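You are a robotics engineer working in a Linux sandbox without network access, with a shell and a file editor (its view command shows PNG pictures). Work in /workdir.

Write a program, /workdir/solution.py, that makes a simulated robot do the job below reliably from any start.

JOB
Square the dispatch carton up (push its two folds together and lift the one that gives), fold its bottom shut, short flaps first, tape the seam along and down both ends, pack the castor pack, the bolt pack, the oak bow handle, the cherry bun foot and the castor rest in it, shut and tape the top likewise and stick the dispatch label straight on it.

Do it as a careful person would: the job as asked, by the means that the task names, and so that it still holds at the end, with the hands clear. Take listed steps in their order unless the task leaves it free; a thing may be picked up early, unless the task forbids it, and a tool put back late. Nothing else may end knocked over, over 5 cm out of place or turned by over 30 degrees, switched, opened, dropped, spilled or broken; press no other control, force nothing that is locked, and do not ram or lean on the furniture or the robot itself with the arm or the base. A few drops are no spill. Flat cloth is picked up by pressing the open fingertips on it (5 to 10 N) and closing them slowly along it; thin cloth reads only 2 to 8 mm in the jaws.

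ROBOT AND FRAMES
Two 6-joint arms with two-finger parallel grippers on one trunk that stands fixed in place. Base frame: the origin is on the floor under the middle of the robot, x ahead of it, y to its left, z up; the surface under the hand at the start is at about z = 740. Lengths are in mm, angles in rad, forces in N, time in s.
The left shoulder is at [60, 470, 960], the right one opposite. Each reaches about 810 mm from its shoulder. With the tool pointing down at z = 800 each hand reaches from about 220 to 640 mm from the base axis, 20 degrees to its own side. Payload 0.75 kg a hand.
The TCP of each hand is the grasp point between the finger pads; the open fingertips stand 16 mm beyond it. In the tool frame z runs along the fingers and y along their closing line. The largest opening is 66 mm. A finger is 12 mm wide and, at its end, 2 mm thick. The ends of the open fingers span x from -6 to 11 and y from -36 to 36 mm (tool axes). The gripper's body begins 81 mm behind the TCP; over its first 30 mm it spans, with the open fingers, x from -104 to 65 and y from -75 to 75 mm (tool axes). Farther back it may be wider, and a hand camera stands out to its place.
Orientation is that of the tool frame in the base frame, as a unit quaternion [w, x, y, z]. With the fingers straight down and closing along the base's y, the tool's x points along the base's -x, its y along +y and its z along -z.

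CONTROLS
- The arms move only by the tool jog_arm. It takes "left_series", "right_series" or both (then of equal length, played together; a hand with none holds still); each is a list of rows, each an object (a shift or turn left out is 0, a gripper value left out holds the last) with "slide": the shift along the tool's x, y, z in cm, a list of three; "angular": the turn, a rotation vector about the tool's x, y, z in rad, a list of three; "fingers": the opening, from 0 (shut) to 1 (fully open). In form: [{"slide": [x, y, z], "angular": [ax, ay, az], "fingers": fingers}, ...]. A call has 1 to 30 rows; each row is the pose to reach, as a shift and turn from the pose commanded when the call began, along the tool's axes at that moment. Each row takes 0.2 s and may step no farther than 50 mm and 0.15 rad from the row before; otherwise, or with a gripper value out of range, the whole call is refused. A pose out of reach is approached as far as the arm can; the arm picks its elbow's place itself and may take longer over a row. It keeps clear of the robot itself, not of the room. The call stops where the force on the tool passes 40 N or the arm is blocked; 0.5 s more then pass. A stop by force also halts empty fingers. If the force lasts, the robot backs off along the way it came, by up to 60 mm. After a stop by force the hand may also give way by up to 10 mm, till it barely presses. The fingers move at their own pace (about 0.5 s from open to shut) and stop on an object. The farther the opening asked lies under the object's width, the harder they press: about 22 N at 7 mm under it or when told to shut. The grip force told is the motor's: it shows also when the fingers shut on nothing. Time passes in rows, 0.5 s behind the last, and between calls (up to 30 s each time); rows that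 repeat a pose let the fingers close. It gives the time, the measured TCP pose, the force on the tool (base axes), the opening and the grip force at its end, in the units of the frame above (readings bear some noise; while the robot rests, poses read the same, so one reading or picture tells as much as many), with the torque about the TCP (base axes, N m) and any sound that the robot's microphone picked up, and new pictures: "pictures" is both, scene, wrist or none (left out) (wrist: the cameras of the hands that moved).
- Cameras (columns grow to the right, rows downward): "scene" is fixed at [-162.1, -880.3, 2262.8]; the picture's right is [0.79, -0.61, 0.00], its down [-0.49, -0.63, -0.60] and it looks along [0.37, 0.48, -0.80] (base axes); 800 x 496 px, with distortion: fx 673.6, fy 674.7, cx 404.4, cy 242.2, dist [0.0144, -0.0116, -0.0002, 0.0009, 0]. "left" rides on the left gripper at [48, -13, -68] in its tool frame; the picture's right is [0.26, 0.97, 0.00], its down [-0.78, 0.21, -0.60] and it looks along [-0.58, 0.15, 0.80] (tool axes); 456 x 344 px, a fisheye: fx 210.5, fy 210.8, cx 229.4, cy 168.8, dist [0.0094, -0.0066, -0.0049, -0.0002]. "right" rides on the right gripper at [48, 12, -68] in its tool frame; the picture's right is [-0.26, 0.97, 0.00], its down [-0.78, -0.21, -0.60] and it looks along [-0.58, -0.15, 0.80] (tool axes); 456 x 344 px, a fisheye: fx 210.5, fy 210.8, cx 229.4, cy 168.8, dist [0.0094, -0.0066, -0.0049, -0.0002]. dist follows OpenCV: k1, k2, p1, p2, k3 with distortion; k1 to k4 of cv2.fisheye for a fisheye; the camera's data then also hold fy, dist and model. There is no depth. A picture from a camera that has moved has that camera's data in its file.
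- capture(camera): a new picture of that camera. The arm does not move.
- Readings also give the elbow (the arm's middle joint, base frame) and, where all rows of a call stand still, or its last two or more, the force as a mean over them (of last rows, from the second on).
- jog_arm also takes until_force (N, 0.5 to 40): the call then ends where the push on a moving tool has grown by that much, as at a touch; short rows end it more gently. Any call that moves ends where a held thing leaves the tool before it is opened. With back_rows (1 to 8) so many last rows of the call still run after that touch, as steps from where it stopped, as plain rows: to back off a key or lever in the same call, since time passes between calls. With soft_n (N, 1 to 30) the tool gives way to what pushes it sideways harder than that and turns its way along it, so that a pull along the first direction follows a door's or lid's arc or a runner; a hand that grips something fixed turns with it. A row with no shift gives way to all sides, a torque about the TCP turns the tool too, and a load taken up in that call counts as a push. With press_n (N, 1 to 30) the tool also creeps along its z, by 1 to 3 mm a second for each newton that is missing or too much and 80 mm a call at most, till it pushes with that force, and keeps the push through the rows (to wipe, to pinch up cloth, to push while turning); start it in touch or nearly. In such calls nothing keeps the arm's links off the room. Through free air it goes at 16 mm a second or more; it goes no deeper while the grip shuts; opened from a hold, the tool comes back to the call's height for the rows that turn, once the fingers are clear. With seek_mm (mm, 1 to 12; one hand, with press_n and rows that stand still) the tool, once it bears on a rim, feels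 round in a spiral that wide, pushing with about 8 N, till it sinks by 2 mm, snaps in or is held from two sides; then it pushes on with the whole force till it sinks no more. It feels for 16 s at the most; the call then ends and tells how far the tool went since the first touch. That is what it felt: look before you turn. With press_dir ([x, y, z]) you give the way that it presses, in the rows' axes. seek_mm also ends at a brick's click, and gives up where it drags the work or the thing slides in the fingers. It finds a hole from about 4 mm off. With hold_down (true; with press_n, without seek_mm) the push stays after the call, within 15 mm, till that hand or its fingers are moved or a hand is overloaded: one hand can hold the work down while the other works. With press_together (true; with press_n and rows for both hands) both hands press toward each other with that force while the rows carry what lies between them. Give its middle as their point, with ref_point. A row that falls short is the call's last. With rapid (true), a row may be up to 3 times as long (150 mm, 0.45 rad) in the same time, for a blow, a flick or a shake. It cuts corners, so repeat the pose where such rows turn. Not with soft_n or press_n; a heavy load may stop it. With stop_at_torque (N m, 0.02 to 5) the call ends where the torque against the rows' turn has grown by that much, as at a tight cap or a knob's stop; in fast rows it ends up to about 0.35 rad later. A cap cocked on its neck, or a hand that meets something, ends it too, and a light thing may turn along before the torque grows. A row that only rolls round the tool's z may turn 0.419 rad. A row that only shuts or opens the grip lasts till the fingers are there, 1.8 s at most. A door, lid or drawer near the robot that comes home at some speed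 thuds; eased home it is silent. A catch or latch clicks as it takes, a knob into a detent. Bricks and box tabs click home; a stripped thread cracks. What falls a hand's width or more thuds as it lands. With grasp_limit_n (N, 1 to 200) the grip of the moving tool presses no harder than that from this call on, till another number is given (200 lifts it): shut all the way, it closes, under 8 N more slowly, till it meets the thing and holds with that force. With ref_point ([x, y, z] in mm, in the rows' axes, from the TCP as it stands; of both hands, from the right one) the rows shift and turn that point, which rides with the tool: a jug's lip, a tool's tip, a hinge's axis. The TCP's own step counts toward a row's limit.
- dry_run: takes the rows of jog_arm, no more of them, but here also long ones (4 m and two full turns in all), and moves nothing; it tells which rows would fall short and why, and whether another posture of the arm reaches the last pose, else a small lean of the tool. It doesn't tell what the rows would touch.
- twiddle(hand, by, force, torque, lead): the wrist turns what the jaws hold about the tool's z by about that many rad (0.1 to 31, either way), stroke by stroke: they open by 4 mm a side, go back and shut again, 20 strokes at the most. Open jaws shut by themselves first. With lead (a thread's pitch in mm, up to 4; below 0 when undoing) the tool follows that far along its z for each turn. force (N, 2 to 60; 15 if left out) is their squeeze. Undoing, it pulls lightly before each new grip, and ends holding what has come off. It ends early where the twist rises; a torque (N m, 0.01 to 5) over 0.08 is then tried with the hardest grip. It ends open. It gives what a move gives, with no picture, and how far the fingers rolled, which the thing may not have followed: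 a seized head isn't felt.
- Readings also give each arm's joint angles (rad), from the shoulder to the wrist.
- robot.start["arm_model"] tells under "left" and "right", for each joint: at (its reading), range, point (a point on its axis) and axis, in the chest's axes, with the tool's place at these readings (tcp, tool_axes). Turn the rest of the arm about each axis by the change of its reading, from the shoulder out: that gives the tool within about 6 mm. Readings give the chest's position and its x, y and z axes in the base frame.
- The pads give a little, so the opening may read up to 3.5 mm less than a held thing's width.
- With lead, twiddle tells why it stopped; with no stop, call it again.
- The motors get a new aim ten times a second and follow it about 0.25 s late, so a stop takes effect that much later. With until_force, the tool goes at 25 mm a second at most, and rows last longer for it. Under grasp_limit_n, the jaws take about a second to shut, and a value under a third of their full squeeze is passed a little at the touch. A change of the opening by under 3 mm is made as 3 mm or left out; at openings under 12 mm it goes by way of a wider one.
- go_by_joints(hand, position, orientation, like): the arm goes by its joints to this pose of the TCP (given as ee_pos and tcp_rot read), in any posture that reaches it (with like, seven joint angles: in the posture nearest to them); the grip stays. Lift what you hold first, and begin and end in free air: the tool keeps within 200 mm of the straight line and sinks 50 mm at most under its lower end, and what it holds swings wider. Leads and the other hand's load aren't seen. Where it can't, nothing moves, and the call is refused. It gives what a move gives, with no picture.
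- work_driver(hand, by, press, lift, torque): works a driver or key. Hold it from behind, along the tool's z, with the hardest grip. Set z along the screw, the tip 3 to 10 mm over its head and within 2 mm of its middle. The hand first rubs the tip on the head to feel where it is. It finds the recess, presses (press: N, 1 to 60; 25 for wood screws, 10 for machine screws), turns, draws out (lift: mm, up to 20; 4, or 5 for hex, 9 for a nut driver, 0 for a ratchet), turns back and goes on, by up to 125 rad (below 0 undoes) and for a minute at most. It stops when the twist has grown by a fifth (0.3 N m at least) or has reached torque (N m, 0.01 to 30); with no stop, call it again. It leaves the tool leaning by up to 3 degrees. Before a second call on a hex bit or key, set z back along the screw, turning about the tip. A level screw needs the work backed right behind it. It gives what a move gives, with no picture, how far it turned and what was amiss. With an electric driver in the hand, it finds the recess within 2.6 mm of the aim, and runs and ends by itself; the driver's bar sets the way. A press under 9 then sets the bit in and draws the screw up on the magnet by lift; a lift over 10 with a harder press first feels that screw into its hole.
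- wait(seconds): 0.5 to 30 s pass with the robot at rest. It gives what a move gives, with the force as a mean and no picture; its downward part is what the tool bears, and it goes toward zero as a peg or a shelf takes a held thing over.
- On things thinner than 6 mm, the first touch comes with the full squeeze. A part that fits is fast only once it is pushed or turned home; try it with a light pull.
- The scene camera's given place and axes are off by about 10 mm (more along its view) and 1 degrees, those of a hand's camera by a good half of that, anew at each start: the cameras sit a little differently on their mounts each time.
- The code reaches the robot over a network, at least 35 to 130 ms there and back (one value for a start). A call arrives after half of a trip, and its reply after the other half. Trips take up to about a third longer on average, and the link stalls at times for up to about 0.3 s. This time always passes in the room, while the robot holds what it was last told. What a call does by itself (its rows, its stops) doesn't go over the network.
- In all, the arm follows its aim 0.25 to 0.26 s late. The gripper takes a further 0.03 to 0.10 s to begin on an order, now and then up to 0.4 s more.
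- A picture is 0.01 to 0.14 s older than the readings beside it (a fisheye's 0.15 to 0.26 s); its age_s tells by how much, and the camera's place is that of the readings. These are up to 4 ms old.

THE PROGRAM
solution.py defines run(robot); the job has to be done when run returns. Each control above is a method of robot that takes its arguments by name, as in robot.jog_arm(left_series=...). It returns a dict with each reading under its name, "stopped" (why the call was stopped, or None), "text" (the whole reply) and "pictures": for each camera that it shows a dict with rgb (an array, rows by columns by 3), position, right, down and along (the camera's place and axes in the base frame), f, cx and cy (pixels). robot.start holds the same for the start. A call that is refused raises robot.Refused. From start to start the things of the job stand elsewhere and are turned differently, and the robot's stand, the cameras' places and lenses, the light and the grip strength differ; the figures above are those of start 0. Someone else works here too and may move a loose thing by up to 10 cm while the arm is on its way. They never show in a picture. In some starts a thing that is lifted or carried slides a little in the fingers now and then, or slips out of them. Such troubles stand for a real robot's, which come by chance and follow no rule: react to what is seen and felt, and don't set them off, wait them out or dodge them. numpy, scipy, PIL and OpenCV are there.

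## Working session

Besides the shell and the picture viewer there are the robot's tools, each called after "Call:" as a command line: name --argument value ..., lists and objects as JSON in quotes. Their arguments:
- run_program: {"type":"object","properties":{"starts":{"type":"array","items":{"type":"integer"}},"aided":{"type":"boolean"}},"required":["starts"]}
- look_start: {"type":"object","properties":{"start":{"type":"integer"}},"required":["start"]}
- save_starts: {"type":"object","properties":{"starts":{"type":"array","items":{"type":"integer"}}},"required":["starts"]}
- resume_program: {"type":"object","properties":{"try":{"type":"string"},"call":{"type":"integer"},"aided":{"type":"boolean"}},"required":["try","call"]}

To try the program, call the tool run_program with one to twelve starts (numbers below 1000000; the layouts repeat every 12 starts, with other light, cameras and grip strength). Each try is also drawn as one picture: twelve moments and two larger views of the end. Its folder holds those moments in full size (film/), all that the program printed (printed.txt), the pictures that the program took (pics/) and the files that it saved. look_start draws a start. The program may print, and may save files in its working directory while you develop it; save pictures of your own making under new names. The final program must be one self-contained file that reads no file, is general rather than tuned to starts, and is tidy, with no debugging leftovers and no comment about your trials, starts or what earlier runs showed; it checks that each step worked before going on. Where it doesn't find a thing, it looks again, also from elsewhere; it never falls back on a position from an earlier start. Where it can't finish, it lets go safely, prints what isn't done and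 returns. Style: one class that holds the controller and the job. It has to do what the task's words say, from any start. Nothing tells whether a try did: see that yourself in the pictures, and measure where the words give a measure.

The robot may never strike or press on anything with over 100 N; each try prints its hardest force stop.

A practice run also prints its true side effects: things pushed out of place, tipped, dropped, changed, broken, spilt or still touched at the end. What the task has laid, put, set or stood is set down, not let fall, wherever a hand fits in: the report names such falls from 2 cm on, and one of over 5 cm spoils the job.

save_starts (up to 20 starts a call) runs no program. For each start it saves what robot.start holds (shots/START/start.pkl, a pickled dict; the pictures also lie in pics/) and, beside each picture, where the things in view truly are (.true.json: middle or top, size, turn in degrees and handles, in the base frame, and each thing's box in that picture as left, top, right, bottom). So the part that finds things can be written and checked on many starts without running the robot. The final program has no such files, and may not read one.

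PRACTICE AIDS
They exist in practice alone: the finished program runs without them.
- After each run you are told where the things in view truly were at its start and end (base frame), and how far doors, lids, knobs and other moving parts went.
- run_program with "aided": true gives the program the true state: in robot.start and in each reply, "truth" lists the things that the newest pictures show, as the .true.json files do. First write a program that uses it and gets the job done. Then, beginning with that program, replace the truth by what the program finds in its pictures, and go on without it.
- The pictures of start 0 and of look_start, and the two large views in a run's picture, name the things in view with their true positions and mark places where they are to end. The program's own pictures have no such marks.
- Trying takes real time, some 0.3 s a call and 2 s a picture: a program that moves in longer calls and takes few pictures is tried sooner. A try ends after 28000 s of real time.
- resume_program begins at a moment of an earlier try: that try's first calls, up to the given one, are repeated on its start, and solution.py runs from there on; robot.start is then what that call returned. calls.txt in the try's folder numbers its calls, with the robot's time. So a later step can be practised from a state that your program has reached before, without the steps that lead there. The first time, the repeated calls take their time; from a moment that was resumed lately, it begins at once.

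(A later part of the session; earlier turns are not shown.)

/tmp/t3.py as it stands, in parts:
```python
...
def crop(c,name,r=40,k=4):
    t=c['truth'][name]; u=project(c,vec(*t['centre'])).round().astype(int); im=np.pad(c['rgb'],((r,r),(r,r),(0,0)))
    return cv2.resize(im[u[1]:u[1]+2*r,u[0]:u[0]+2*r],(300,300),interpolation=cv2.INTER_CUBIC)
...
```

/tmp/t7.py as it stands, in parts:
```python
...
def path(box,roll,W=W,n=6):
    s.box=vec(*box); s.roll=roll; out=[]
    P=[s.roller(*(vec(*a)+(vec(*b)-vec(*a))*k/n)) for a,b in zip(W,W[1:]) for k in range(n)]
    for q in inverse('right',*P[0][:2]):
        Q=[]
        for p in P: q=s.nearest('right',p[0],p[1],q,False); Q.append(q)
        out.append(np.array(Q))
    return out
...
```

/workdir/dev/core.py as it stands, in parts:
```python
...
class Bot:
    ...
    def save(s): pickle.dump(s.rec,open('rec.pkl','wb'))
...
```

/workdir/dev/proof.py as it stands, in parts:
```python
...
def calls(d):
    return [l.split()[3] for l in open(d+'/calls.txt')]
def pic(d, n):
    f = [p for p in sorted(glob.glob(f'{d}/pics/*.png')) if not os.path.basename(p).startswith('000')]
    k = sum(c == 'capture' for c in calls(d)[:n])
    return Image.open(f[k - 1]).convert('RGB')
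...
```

```bash
cd /workdir && cmp solution.py keep/final_v6.py && echo same && ls runs | tail -20 && cat dev/proof.py | head -80
```

```text
same
118_start129
118_start130
118_start131
119_start123
119_start131
120_start123
120_start131
120_start67
121_start132
121_start133
121_start134
121_start135
121_start136
121_start137
121_start138
121_start139
121_start140
121_start141
121_start142
121_start143
import sys, glob, os, re
from PIL import Image, ImageDraw
def calls(d):
    return [l.split()[3] for l in open(d+'/calls.txt')]
def pic(d, n):
    f = [p for p in sorted(glob.glob(f'{d}/pics/*.png')) if not os.path.basename(p).startswith('000')]
    k = sum(c == 'capture' for c in calls(d)[:n])
    return Image.open(f[k - 1]).convert('RGB')
def frames(d):
    c = calls(d)
    s = ''.join({'capture': 'c', 'jog_arm': 'j', 'wait': 'w'}.get(k, 'o') for k in c)
    waits = [i for i, k in enumerate(s) if k == 'w']
    bare = [m for m in re.finditer(r'cc[jo]{1,3}cc[jo]{1,3}c[jo]', s) if m.start() > waits[2]]
    out = []
    first = [m for m in bare if m.start() < waits[-2]][0]
    last = [m for m in bare if m.start() > waits[-1]][0]
    caps = lambda m: [m.start() + i + 1 for i, k in enumerate(m.group()) if k == 'c']
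    pre = [i + 1 for i, k in enumerate(s[:waits[-2]]) if k == 'c']
    end = [i + 1 for i, k in enumerate(s) if k == 'c']
    return caps(first)[2:4] + [pre[-1]] + caps(last)[2:4] + [end[-1]]
if __name__ == '__main__':
    ds = sys.argv[2:]
    W, H = 304, 229
    M = Image.new('RGB', (6 * W, len(ds) * H))
    for r, d in enumerate(ds):
        for k, n in enumerate(frames(d)):
            im = pic(d, n).crop((38, 0, 418, 286)).resize((W, H), Image.LANCZOS)
            ImageDraw.Draw(im).text((3, 3), f'{d[-7:]} #{n}', fill=(255, 255, 0))
            M.paste(im, (k * W, r * H))
    M.save(sys.argv[1])
```

```bash
cd /workdir && ls runs/121_start132 && cat runs/121_start132/printed.txt && tail -60 runs/121_start132/calls.txt | cut -c1-220
```

```text
calls.txt
film
film.png
pics
printed.txt
solution.py
Setback at 236 s: a move ended early: stopped in row 22 (right hand): the held thing left the tool; the commanded pose is now the measured one.
Setback at 252 s: the tape gun was not found.
Setback at 268 s: the tape gun was not found.
Setback at 283 s: a move ended early: stopped in row 4 (right hand): the force on the tool passed its limit at 46 N (the readings are from after the stop); the commanded pose is now the measured one.
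Not done: stopped because a move ended early: stopped in row 4 (right hand): the force on the tool passed its limit at 46 N (the readings are from after the stop); the commanded pose is now the measured one; still to do: tape the bottom, stand it upright, pack it, fold its top shut, tape the top, label it.
113 227.8 s jog_arm
114 230.0 s jog_arm
115 235.6 s jog_arm
116 238.2 s jog_arm
117 239.1 s go_by_joints
118 239.9 s go_by_joints
119 242.4 s jog_arm
120 242.5 s capture
121 242.7 s capture
122 245.5 s jog_arm
123 245.6 s capture
124 247.8 s jog_arm
125 248.0 s capture
126 250.4 s jog_arm
127 250.5 s capture
128 252.4 s jog_arm
129 252.5 s capture
130 254.4 s jog_arm
131 255.3 s go_by_joints
132 256.2 s go_by_joints
133 258.8 s jog_arm
134 258.9 s capture
135 259.1 s capture
136 261.4 s jog_arm
137 261.5 s capture
138 263.5 s jog_arm
139 263.6 s capture
140 266.0 s jog_arm
141 266.1 s capture
142 267.9 s jog_arm
143 268.0 s capture
144 270.0 s jog_arm
145 270.8 s go_by_joints
146 271.6 s go_by_joints
147 274.3 s jog_arm
148 274.4 s capture
149 274.5 s capture
150 276.8 s jog_arm
151 276.9 s capture
152 280.9 s jog_arm
153 281.1 s capture
154 282.6 s jog_arm
155 285.5 s jog_arm
156 286.3 s go_by_joints
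157 287.2 s go_by_joints
158 288.4 s jog_arm
159 289.2 s go_by_joints
160 290.0 s go_by_joints
161 292.3 s jog_arm
162 294.7 s jog_arm
163 294.8 s capture
164 297.7 s jog_arm
165 299.4 s jog_arm
166 300.6 s jog_arm
167 302.1 s jog_arm
168 304.5 s jog_arm
169 305.9 s jog_arm
170 308.8 s jog_arm
171 309.6 s go_by_joints
172 310.5 s go_by_joints
```

```bash
cd /workdir && python3 dev/proof.py /tmp/pa.png runs/121_start13[3-6] && python3 dev/proof.py /tmp/pb.png runs/121_start13[7-9] runs/121_start140 && python3 dev/proof.py /tmp/pc.png runs/121_start14[1-3]; ls runs/121_start132/film runs/121_start132/pics | tail -70
```

```text
030_right.json
030_right.png
032_left.json
032_left.png
033_right.json
033_right.png
061_left.json
061_left.png
062_right.json
062_right.png
075_left.json
075_left.png
076_right.json
076_right.png
084_left.json
084_left.png
085_right.json
085_right.png
098_left.json
098_left.png
099_right.json
099_right.png
122_left.json
122_left.png
123_right.json
123_right.png
125_right.json
125_right.png
127_right.json
127_right.png
129_right.json
129_right.png
134_right.json
134_right.png
136_left.json
136_left.png
147_left.json
147_left.png
148_right.json
148_right.png
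150_right.json
150_right.png
152_right.json
152_right.png
154_right.json
154_right.png
156_right.json
156_right.png
162_left.json
162_left.png
163_right.json
163_right.png
165_right.json
165_right.png
167_right.json
167_right.png
169_right.json
169_right.png
172_right.json
172_right.png
177_left.json
177_left.png
178_right.json
178_right.png
180_right.json
180_right.png
182_right.json
182_right.png
193_right.json
193_right.png
```

View /workdir/runs/121_start132/film.png

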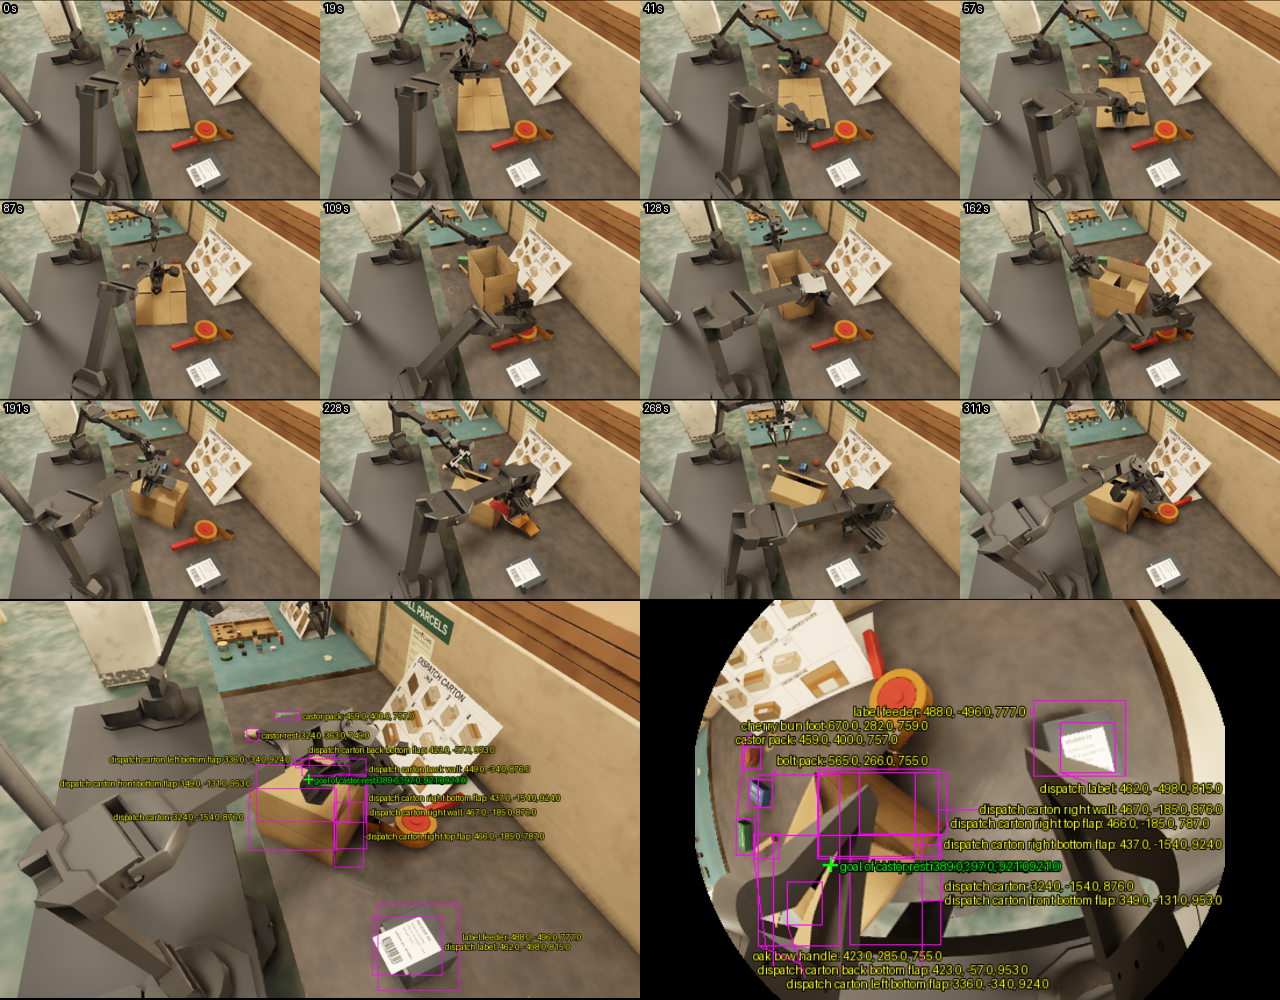

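View /tmp/pa.png

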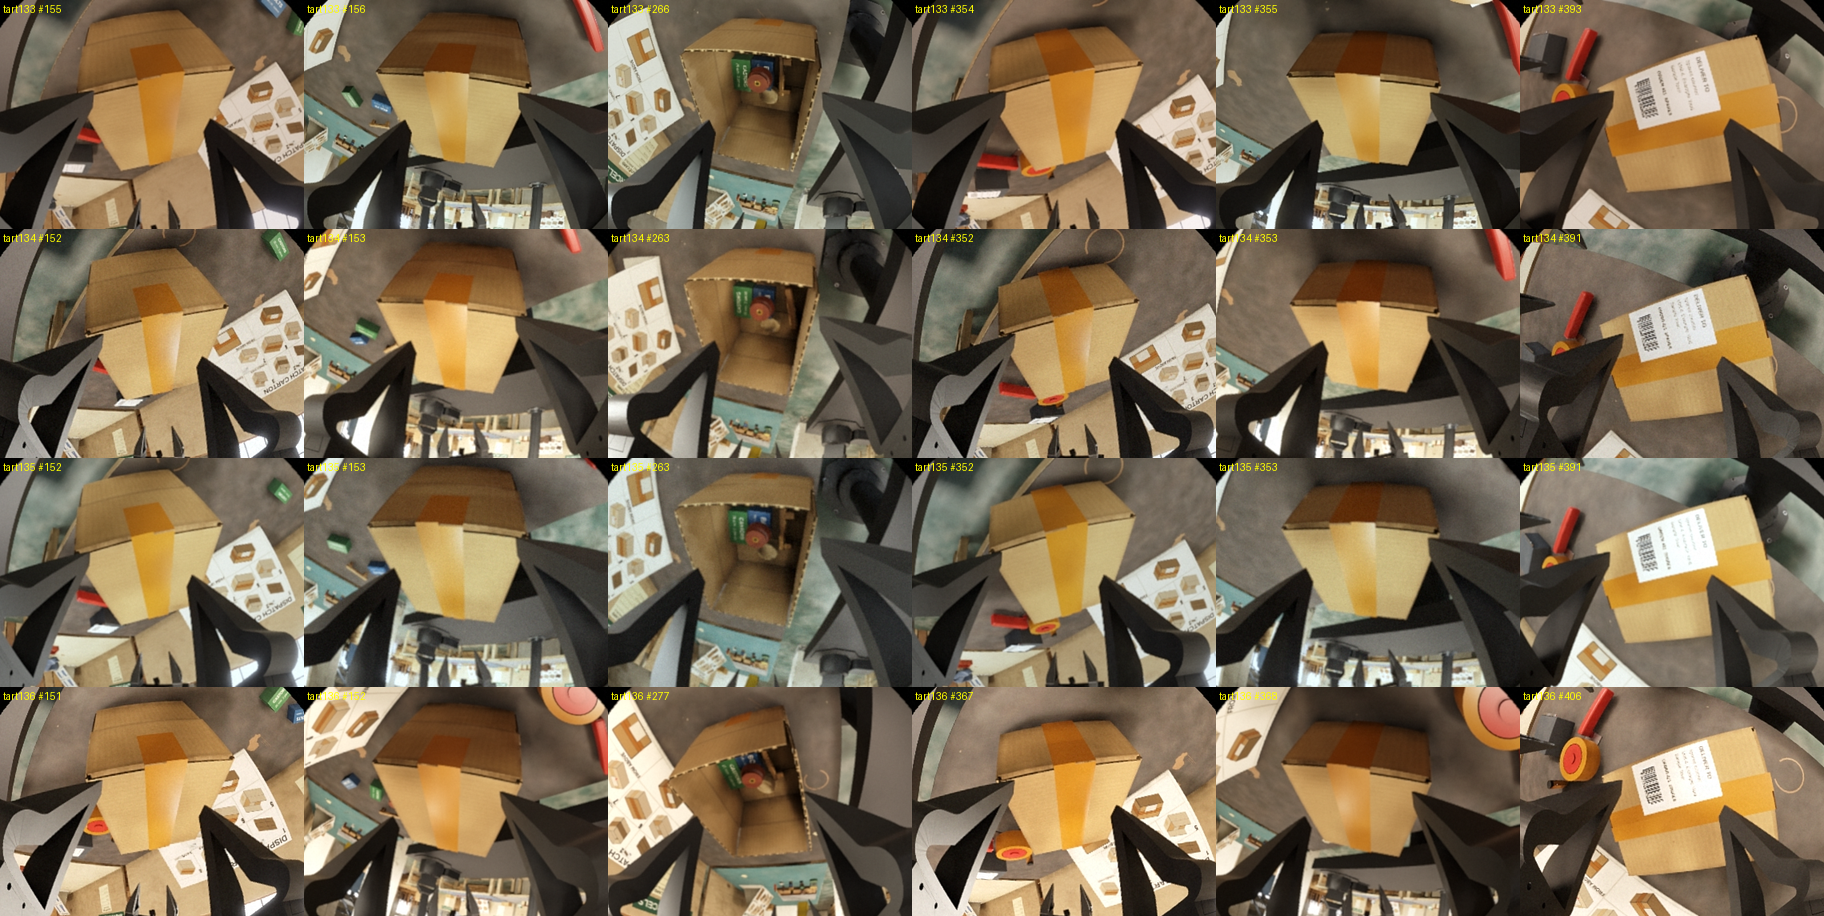

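View /tmp/pb.png

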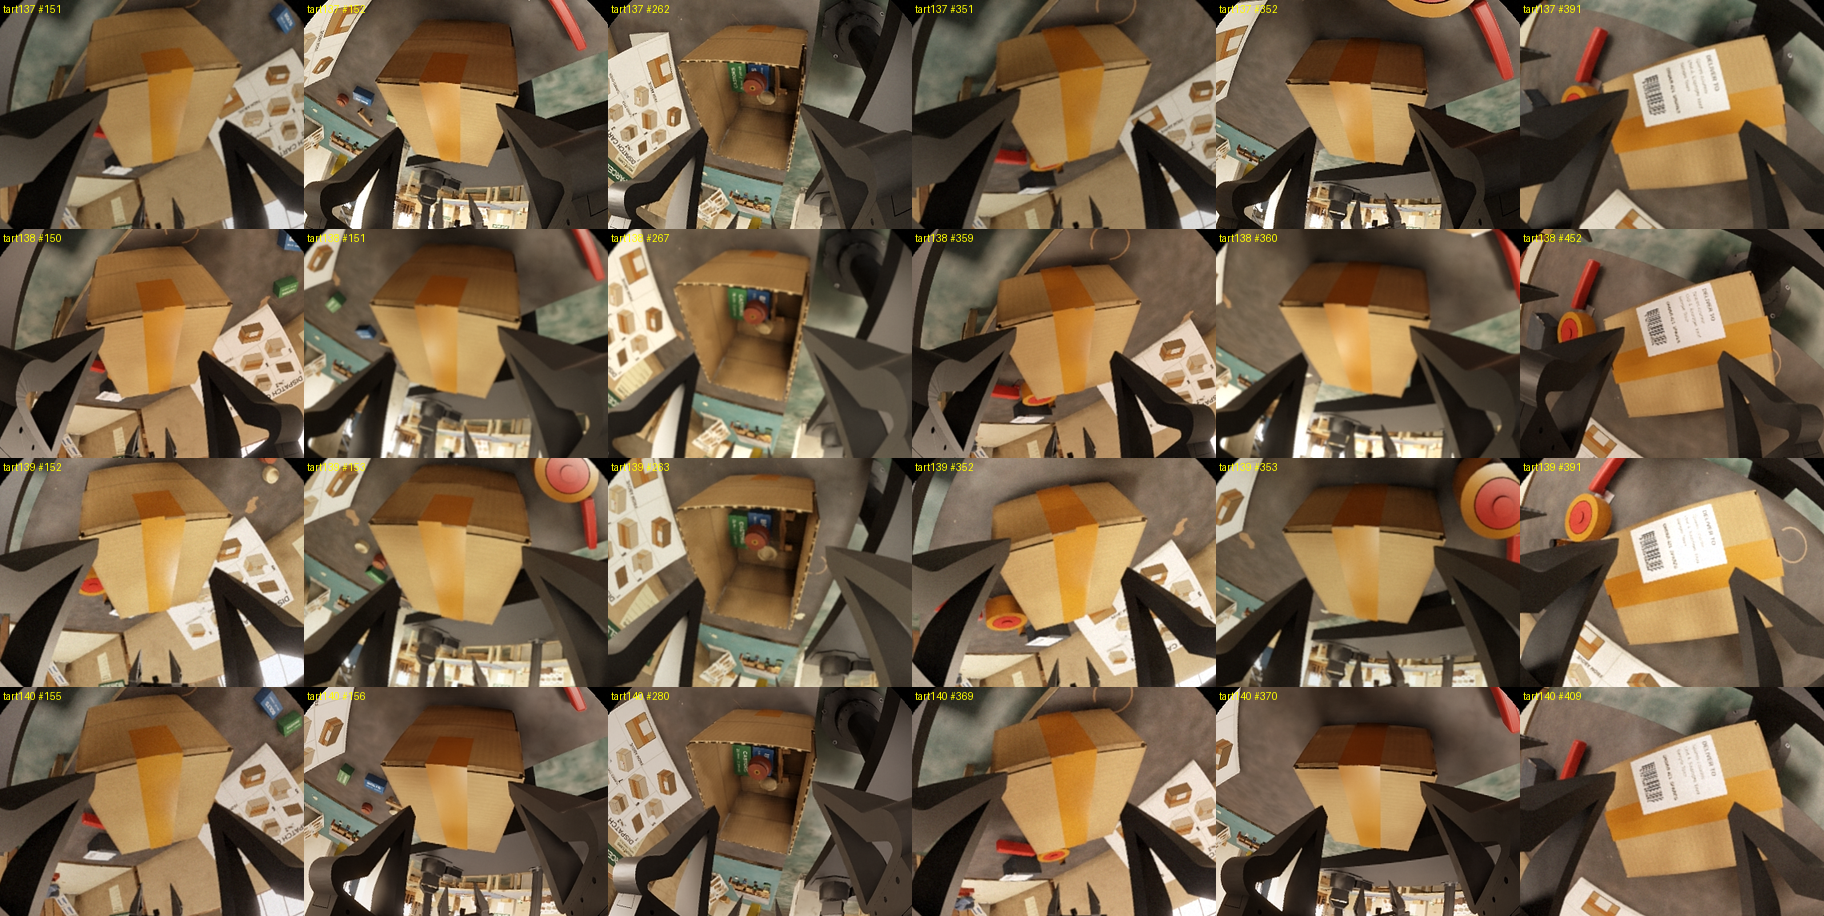

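View /tmp/pc.png

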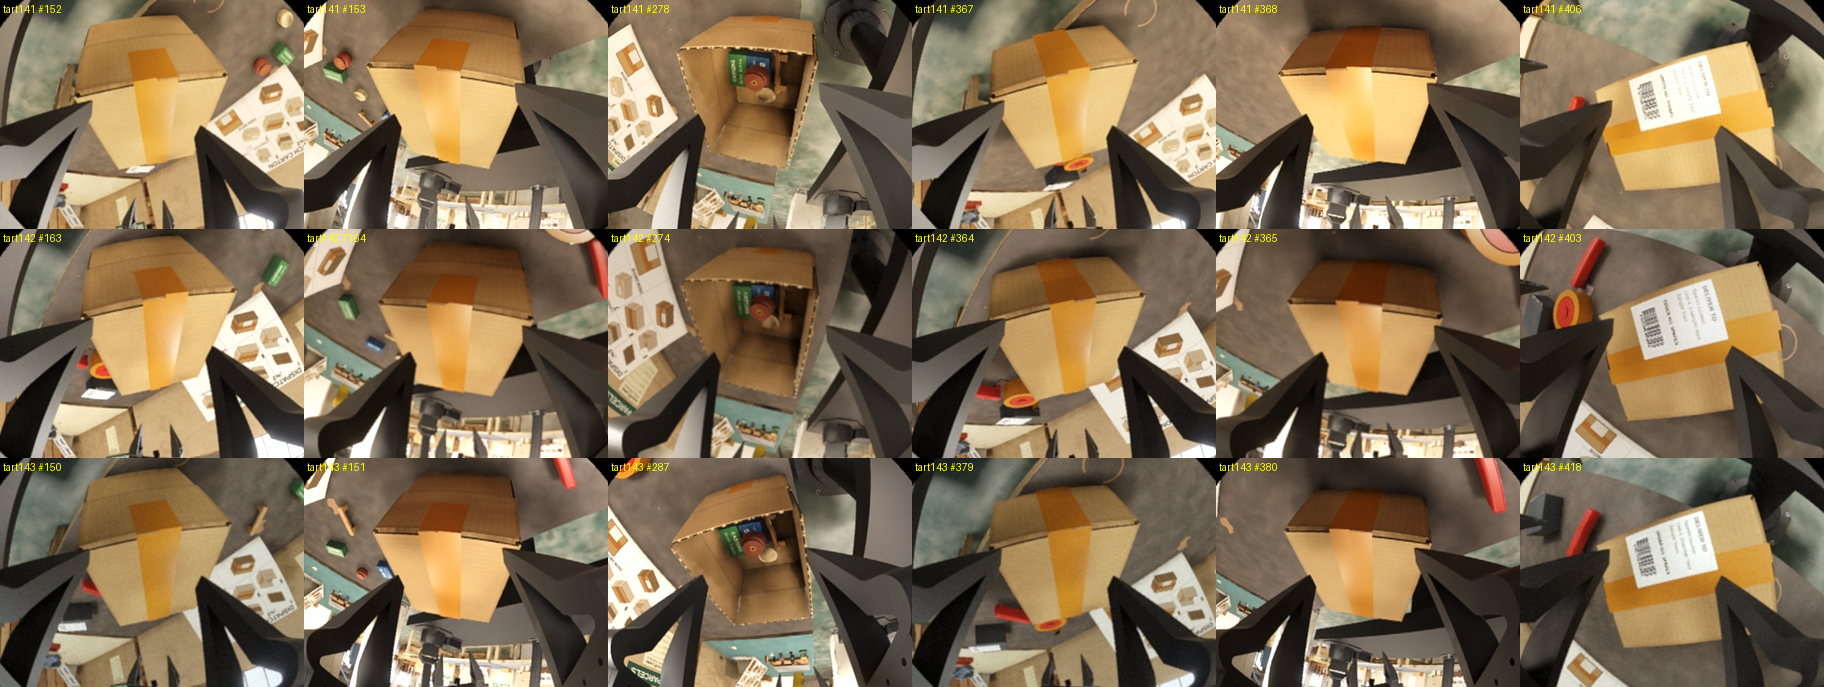

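```bash
cd /workdir && cat runs/121_start138/printed.txt; python3 - <<'E'
import sys,re
sys.path.insert(0,'dev')
import proof
from PIL import Image, ImageDraw
d='runs/121_start138'
c=proof.calls(d)
caps=[i+1 for i,k in enumerate(c) if k=='capture' and i>350]
print(caps)
W,H=304,229
M=Image.new('RGB',(6*W,((len(caps)+5)//6)*H))
for k,n in enumerate(caps):
    im=proof.pic(d,n).crop((38,0,418,286)).resize((W,H),Image.LANCZOS)
    ImageDraw.Draw(im).text((3,3),str(n),fill=(255,255,0))
    M.paste(im,((k%6)*W,(k//6)*H))
M.save('/tmp/p138.png')
d='runs/121_start132'
c=proof.calls(d)
caps=[i+1 for i,k in enumerate(c) if k=='capture' and i>95]
print(caps)
M=Image.new('RGB',(6*W,((len(caps)+5)//6)*H))
for k,n in enumerate(caps):
    im=proof.pic(d,n).resize((W,H),Image.LANCZOS)
    ImageDraw.Draw(im).text((3,3),str(n),fill=(255,255,0))
    M.paste(im,((k%6)*W,(k//6)*H))
M.save('/tmp/p132.png')
E
sed -n 95,116p runs/121_start132/calls.txt; wc -l solution.py; cat dev/p5.py
```

```text
The carton is packed, taped and labelled.
[356, 357, 359, 360, 362, 364, 366, 368, 372, 374, 379, 385, 387, 391, 393, 396, 403, 410, 411, 413, 414, 416, 424, 425, 427, 429, 431, 436, 438, 449, 450, 452]
[98, 99, 101, 103, 105, 109, 111, 120, 121, 123, 125, 127, 129, 134, 135, 137, 139, 141, 143, 148, 149, 151, 153, 163]
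95 198.1 s wait
96 200.6 s jog_arm
97 204.4 s jog_arm
98 204.6 s capture
99 204.7 s capture
100 207.0 s jog_arm
101 207.2 s capture
102 212.6 s jog_arm
103 212.7 s capture
104 214.4 s jog_arm
105 214.5 s capture
106 216.2 s jog_arm
107 217.8 s jog_arm
108 223.7 s jog_arm
109 223.8 s capture
110 224.8 s jog_arm
111 225.0 s capture
112 227.0 s jog_arm
113 227.8 s jog_arm
114 230.0 s jog_arm
115 235.6 s jog_arm
116 238.2 s jog_arm
1912 solution.py
    # ------------------------------------------------------------ taping

    def locate(self, cams, model, x, tint, span, turn):
        """Pose of a thing on the table within a span and a turn from x, and how well it fits."""
        if self.roll is not None:
            cams = [dict(cam, mask=cam["mask"] * ~fill(cam, self.solids, 5)) for cam in cams]
        if span > 40:
            x = search(cams, model, x, tint, span, np.arange(-turn, turn + 1, 8))
        x = search(cams, model, x, tint, 30, range(-8, 9, 4))
        return fit(cams, model, x, tint, vec(20, 20, 10, 10)[:len(x)], (8, 4, 3), 5)

    def find_thing(self, name, model, tint, places, least=0.65):
        """Look for a thing of the table's right part at one place after the other."""
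        for x, y in places:
            eye = vec(np.clip(x - 40, 330, 500), y, 1090)
            cams = self.peek(vec(x, y, TABLE + 40), {"right": eye}, 18)
            spot, share = max((self.locate(cams, model, vec(x + ahead, y, 0), tint, 120, 48)
                               for ahead in (-70, 70)), key=lambda found: found[1])
            self.P('   find', name, spot, share)
            if share > least:
                return spot
        raise Trouble(f"the {name} was not found")

    def find_gun(self):
        return self.find_thing("tape gun", gun_solids, TAN, ((450, -350), (540, -330), (380, -400), (480, -480)))

    def gun_ways(self, gun):
        """The poses that grip the lying gun's handle and raise it. Held level it would droop in a
        weak grip, so its nose stays on the table till it points well down."""
        def ways(turn):
            C, back = Rz(gun[2] + turn), max(0, gun[0] - 450)
            return [(vec(*gun[:2], TABLE) + C @ vec(-back * pitch / 50, 0, 186 * sind(pitch) + 23 * cosd(pitch) + up),
                     C @ leaning(0, 33 - pitch, 180)) for pitch, up in [*((p, 0) for p in range(0, 51, 5)), (50, 100)]]

        def merit(turn):
            _, q, margin = self.posture("right", ways(turn)[::-1])
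            return min(0.1, margin) - abs(turn) / 1000 - (q is None or q[4] < 0)

        return ways(max(range(-16, 9, 4), key=merit))

    def take_gun(self):
        h, gun = "right", self.find_gun()
        ways = self.gun_ways(gun)
        self.swing({h: [(ways[0][0] + 130 * Z - 30 * X, ways[0][1], 48), *ways]}, hold=1)
        for up in (68, 0):
            seen, share = self.locate([self.sight(h)], gun_solids, gun, TAN, 30, 0)
            self.P('   near', seen - gun, share)
            if share < 0.45 or norm(seen[:2] - gun[:2]) > 15:
                raise Trouble("the tape gun is not where it was")
            if up:
                gun, ways = seen, self.gun_ways(seen)
            p, R = ways[0]
            self.move({h: [(p + up * (Z - X / 3), R)]}, step=20)
        self.grip({h: 0}, 4)
        if abs(self.width(h) - HANDLE) > 5:
            self.grip({h: 48})
            raise Trouble("the tape gun's handle was missed")
        self.gun_rest, self.gun_park = self.gun_rest or (p - 5 * X, R), ways[-1]
        self.load[h] = (5.5, R.T @ Rz(gun[2]) @ vec(55, 20, 0))
        self.hold_gun_at(GUN_GRIP)
        self.move({h: ways[1:]}, step=15)
        self.measure_gun()

    @staticmethod
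    def gun_in_tool(x):
        """Place and axes of the gripped gun: x tells how far it has slid ahead and across, its
        angle to the fingers, and how far it has rocked and rolled between their pads."""
        A = Ry(x[2]) @ np.column_stack([Z, -Y, X]) @ Rz(x[3]) @ Rx(x[4])
        return A @ vec(x[0], 0, x[1]), A

    def hold_gun_at(self, x):
        p, A = self.gun_in_tool(x)
        self.gun, self.gun_grip = (p + A @ ROLLER, A), x
        self.contact["right"], self.carried["right"] = self.gun[0], p + GUN_OUTLINE @ A.T

    def measure_gun(self, pressed=False):
        """See by its handle and the hub of its roll how the gun sits in the fingers, in which it slides
        and swivels; tells where on the carton the roller is. While pressed it also rocks in the pads."""
        def model(x):
            p, A = self.gun_in_tool(x)
            return [p + HUB @ A.T, p + STOCK @ A.T]

        if self.width("right") < HANDLE / 2:
            raise Trouble("the tape gun has slipped out")
        cam, x, best = self.seat(self.look("right")), self.gun_grip, 0.6
        cam["mask"] = lens_circle(cam) * (np.indices(cam["rgb"].shape[:2])[0] < cam["cy"] + 40)
        for ahead, swivel, rock in ((0, 0, 0), (0, 0, 7), (0, 0, -7), (0, 0, 12), (0, -10, 0), (0, 10, 0), (12, 0, 0),
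                                    (0, -20, 0), (0, 20, 0)):
            seen, share = fit([cam], model, self.gun_grip + (ahead, 0, swivel, rock, 0), RED,
                              vec(1, 0.5, 5, 2, 2 if abs(rock) > 5 else 0.1), (16, 8, 4), 3)
            if share > best:
                x, best = seen, share
            if best > 0.85:
                break
        if not pressed:
            self.hold_gun_at(np.r_[x[:4], 0])
        elif x is self.gun_grip:
            raise Trouble("the tape gun is wrenched in the hand")
        elif abs(x[3] - self.gun_grip[3]) < 6:
            self.hold_gun_at(np.r_[x[:3], self.gun_grip[3:]])
        (p, R), (place, A) = self.pose("right"), self.gun_in_tool(x)
        self.P('   in hand', x, '%.2f' % best, self.on_box(p + R @ (place + A @ ROLLER))); self.showgun('measured')
        return self.on_box(p + R @ (place + A @ ROLLER))

    def put_gun_back(self):
        h, (p, R) = "right", self.gun_rest
        self.stand_aside("left")
        self.swing({h: [(vec(p[0], min(p[1], -365), TABLE + 230), R), (p, R)]}, hold=1)
        self.measure_gun()
        self.move({h: [(p + 40 * Z, R)]}, step=20)
        self.move({h: [(p, R)]}, step=8)
        self.forget_load(h)
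        self.grip({h: 0}, 2)
        self.grip({h: 50})
        self.gun_rest = None
        self.move({h: [(p + 40 * Z - 14 * X, R), (p + 150 * Z - 30 * X, R)]}, step=20)

    def roller(self, along, up, lean, push=(0, 0), across=0):
        """The gun with its roller over the seam; it leans forward and pushes (along, up). Where the
        arm would not reach, the gun swivels about the roller by a few degrees toward the shoulder."""
        roller, A = self.gun
        S = Rz(self.box[2])
        R = S @ Rz(180) @ Ry(-lean) @ np.column_stack([-Z, X, -Y]) @ A.T
        p = vec(*self.box[:2], TABLE) + S @ vec(along, across, self.rim + up)
        for _ in range(8):
            arm = R @ (roller + HAND * Z)
            if norm(p - arm - shoulder("right")) > WRIST_REACH:
                R = rot(np.radians(1) * unit(np.cross(shoulder("right") - p, arm))) @ R
        return p - R @ roller, R, 0, S @ vec(push[0], 0, push[1])

    def roll_gun(self, *ways, step=10, across=0):
        self.move({"right": [self.roller(*way, across=across) for way in ways]}, step=step)
        self.showgun(ways[-1][:3])

    def start_tape(self):
        """Roll up the first end, ever harder till the tape is heard to unwind. The gun points at
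        the wall, so that the push does not rock it in the fingers."""
        for push, across in ((5, -2), (8, -6), (10, 4)):
            self.roll_gun((-153, -52, -53), step=20, across=across)
            self.roll_gun((-135, -51, -53), (-135, -50, -53, (push, 1)), across=across)
            before = len(self.heard)
            self.roll_gun((-135, -43, -53, (push, 3)), (-135, -2, -53, (push, 3)), across=across)
            if "rip" in self.heard[before:]:
                self.roll_gun((-135, 7, -40, (push - 2, 3)), (-134, 14, -20, (2, 3)))
                return
            self.roll_gun((-155, -15, -45), across=across)
            self.measure_gun()
        raise Trouble("the tape did not take")

    def cut_tape(self):
        """Roll down the last end, where the push swivels the gun sideways, and lean it back onto
        its blade. The tape is cut when a snap is the last that is heard of it."""
        extra = np.clip(15 - 0.45 * self.now["right_finger_force"], 0, 6)   # a weak grip lets the gun give way
        low = 1.5 * extra - 50
        self.roll_gun((135, -12, 62, (-9 - extra, -2)), (135, low + 2, 62, (-9 - extra, -2)), across=-6 - extra)
        before = len(self.heard)
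        for lean, push in ((52, 7), (48, 7), (44, 7), (40, 7), (36, 7), (44, 10), (50, 10), (40, 10), (34, 10),
                           (44, 13), (52, 13), (40, 13)):
            if self.heard[-1] != "snap" or (push == 7 and len(self.heard) == before):
                self.roll_gun((135, low, lean, (-push - extra, -1)), across=-6 - extra)
        self.roll_gun((165, low, 35), (170, 20, 30), step=20)
        return self.heard[-1] == "snap"

    def tape(self):
        """Up one end, along the seam and down the other end, while the left hand holds the flaps."""
        def astride(up, push=0):
            return self.finger((45 + up / 5, 0, self.rim + 6 + up), leaning(180, 33), FULL_OPEN, (0, 0, -push))

        def aside(up, push=0):
            return self.finger((45, -62, self.rim + 4 + up), Rx(35) @ leaning(180, 25), 0, (0, 0, -push))

        def roll(*ways, step=10):
            self.roll_gun(*ways, step=step)
            return self.measure_gun(pressed=True)

        course = [self.roller(*way) for way in (
            (-185, -10, -40), (-135, -52, -53), (-120, 16, -5), (-60, 13, 20), (60, 13, 25), (140, -5, 62),
            (135, -48, 62), (170, 20, 30))]
        if abs(self.gun_grip[2] - 55) > 15 or self.posture("right", course)[2] < -0.03:
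            raise Trouble("the tape gun sits badly in the hand")
        self.swing({"left": [astride(85), astride(0), aside(0)]})
        self.move({"left": [astride(50)]})
        self.make_up("left")
        self.move({"left": [astride(30, 2), astride(0, 9), astride(0, 14)]}, step=10)
        self.P('   astride %.0f' % self.on_box(self.tip("left"))[2])
        if not -10 < self.on_box(self.tip("left"))[2] < 20:
            raise Trouble("the flaps could not be held down")
        self.expect(self.roll, self.upper, (90, 90))
        self.swing({"right": course})
        self.measure_gun()
        self.start_tape()
        for up in (17, 22, 27, 32):
            if roll((-124, up, -5, (2, 0)))[2] > 8:
                break
        if roll((-114, 13, 5, (2, -8)), (-95, 13, 15, (2, -14)), (-65, 13, 20, (2, -14)))[0] < -110:
            raise Trouble("the roller has caught on the carton's edge")
        self.move({"left": [astride(0), astride(20), aside(25), aside(5)]}, step=20)
        self.move({"left": [aside(0, 4), aside(0, 15)]}, step=10)
        roll((0, 13, 22, (2, -14)), (20, 13, 23, (2, -14)), step=15)
        roll((60, 13, 25, (2, -13)), (100, 13, 35, (2, -11)), step=15)
        self.roll_gun((114, 13, 48, (2, -7)), (126, 12, 56, (2, -5)), (135, 4, 62, (1, -4)))
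        for lead in (0, 8, 16, 24, 32):
            if roll((136 + lead, -9, 62, (-1, -3)))[2] < -5:
                break
        cut = self.cut_tape()
        self.trim["left"] = np.zeros(6)
        self.move({"left": [aside(0), aside(30), aside(120)]}, step=25)
        if not cut:
            raise Trouble("the tape was not cut")

    def bare_spots(self):
        """How many spots along the seam and down both ends show in a picture, but not the tape's colour."""
        def model(x):
            return carton(np.r_[x, 0], self.roll, self.bends)

        self.find_box()
        S, top = Rz(self.box[2]), vec(*self.box[:2], TABLE + self.rim)
        cams = self.peek(top - 60 * Z, {h: top + S @ vec(235 * SIDE[h], 40, 130) for h in HANDS}, 10)
        cams += self.peek(top, {"left": top + S @ vec(50, 40, 220)})
        spots = [(along, 0, BOARD) for along in range(-85, 86, 17)]
        spots = vec(*spots, *((side * (LENGTH / 2 + BOARD), 0, -down) for side in (-1, 1) for down in (14, 23, 32)))
        glow = np.full(len(spots), np.nan)
        for cam in cams:
            x, share = fit([cam], model, self.box, TAN, vec(8, 8, 3), (12, 6, 3))
            S, top = Rz(x[2]), vec(*x[:2], TABLE + self.rim)
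            uv = project(cam, top + (spots[:, None] + np.outer((-45, -8, 8, 45), Y)) @ S.T)
            red, blue = (sample(tinted(cam["rgb"], tint), uv) for tint in (X, Z))
            colour = (red - blue) / (red + blue + 1)
            faces = (spots[:, 2] > 0) | (spots[:, 0] * ((cam["p"] - top) @ S[:, 0]) > LENGTH ** 2 / 3)
            seen = faces & (sample(cam["mask"], uv, 0) > 0).all(1)
            glow = np.fmax(glow, np.where(seen, colour[:, 1:3].min(1) - colour[:, ::3].mean(1), np.nan))
            self.P('   view', x - self.box, '%.2f' % share)
        self.P('   glow', (glow * 100).round())
        return int(np.sum(glow < 0.08))
```

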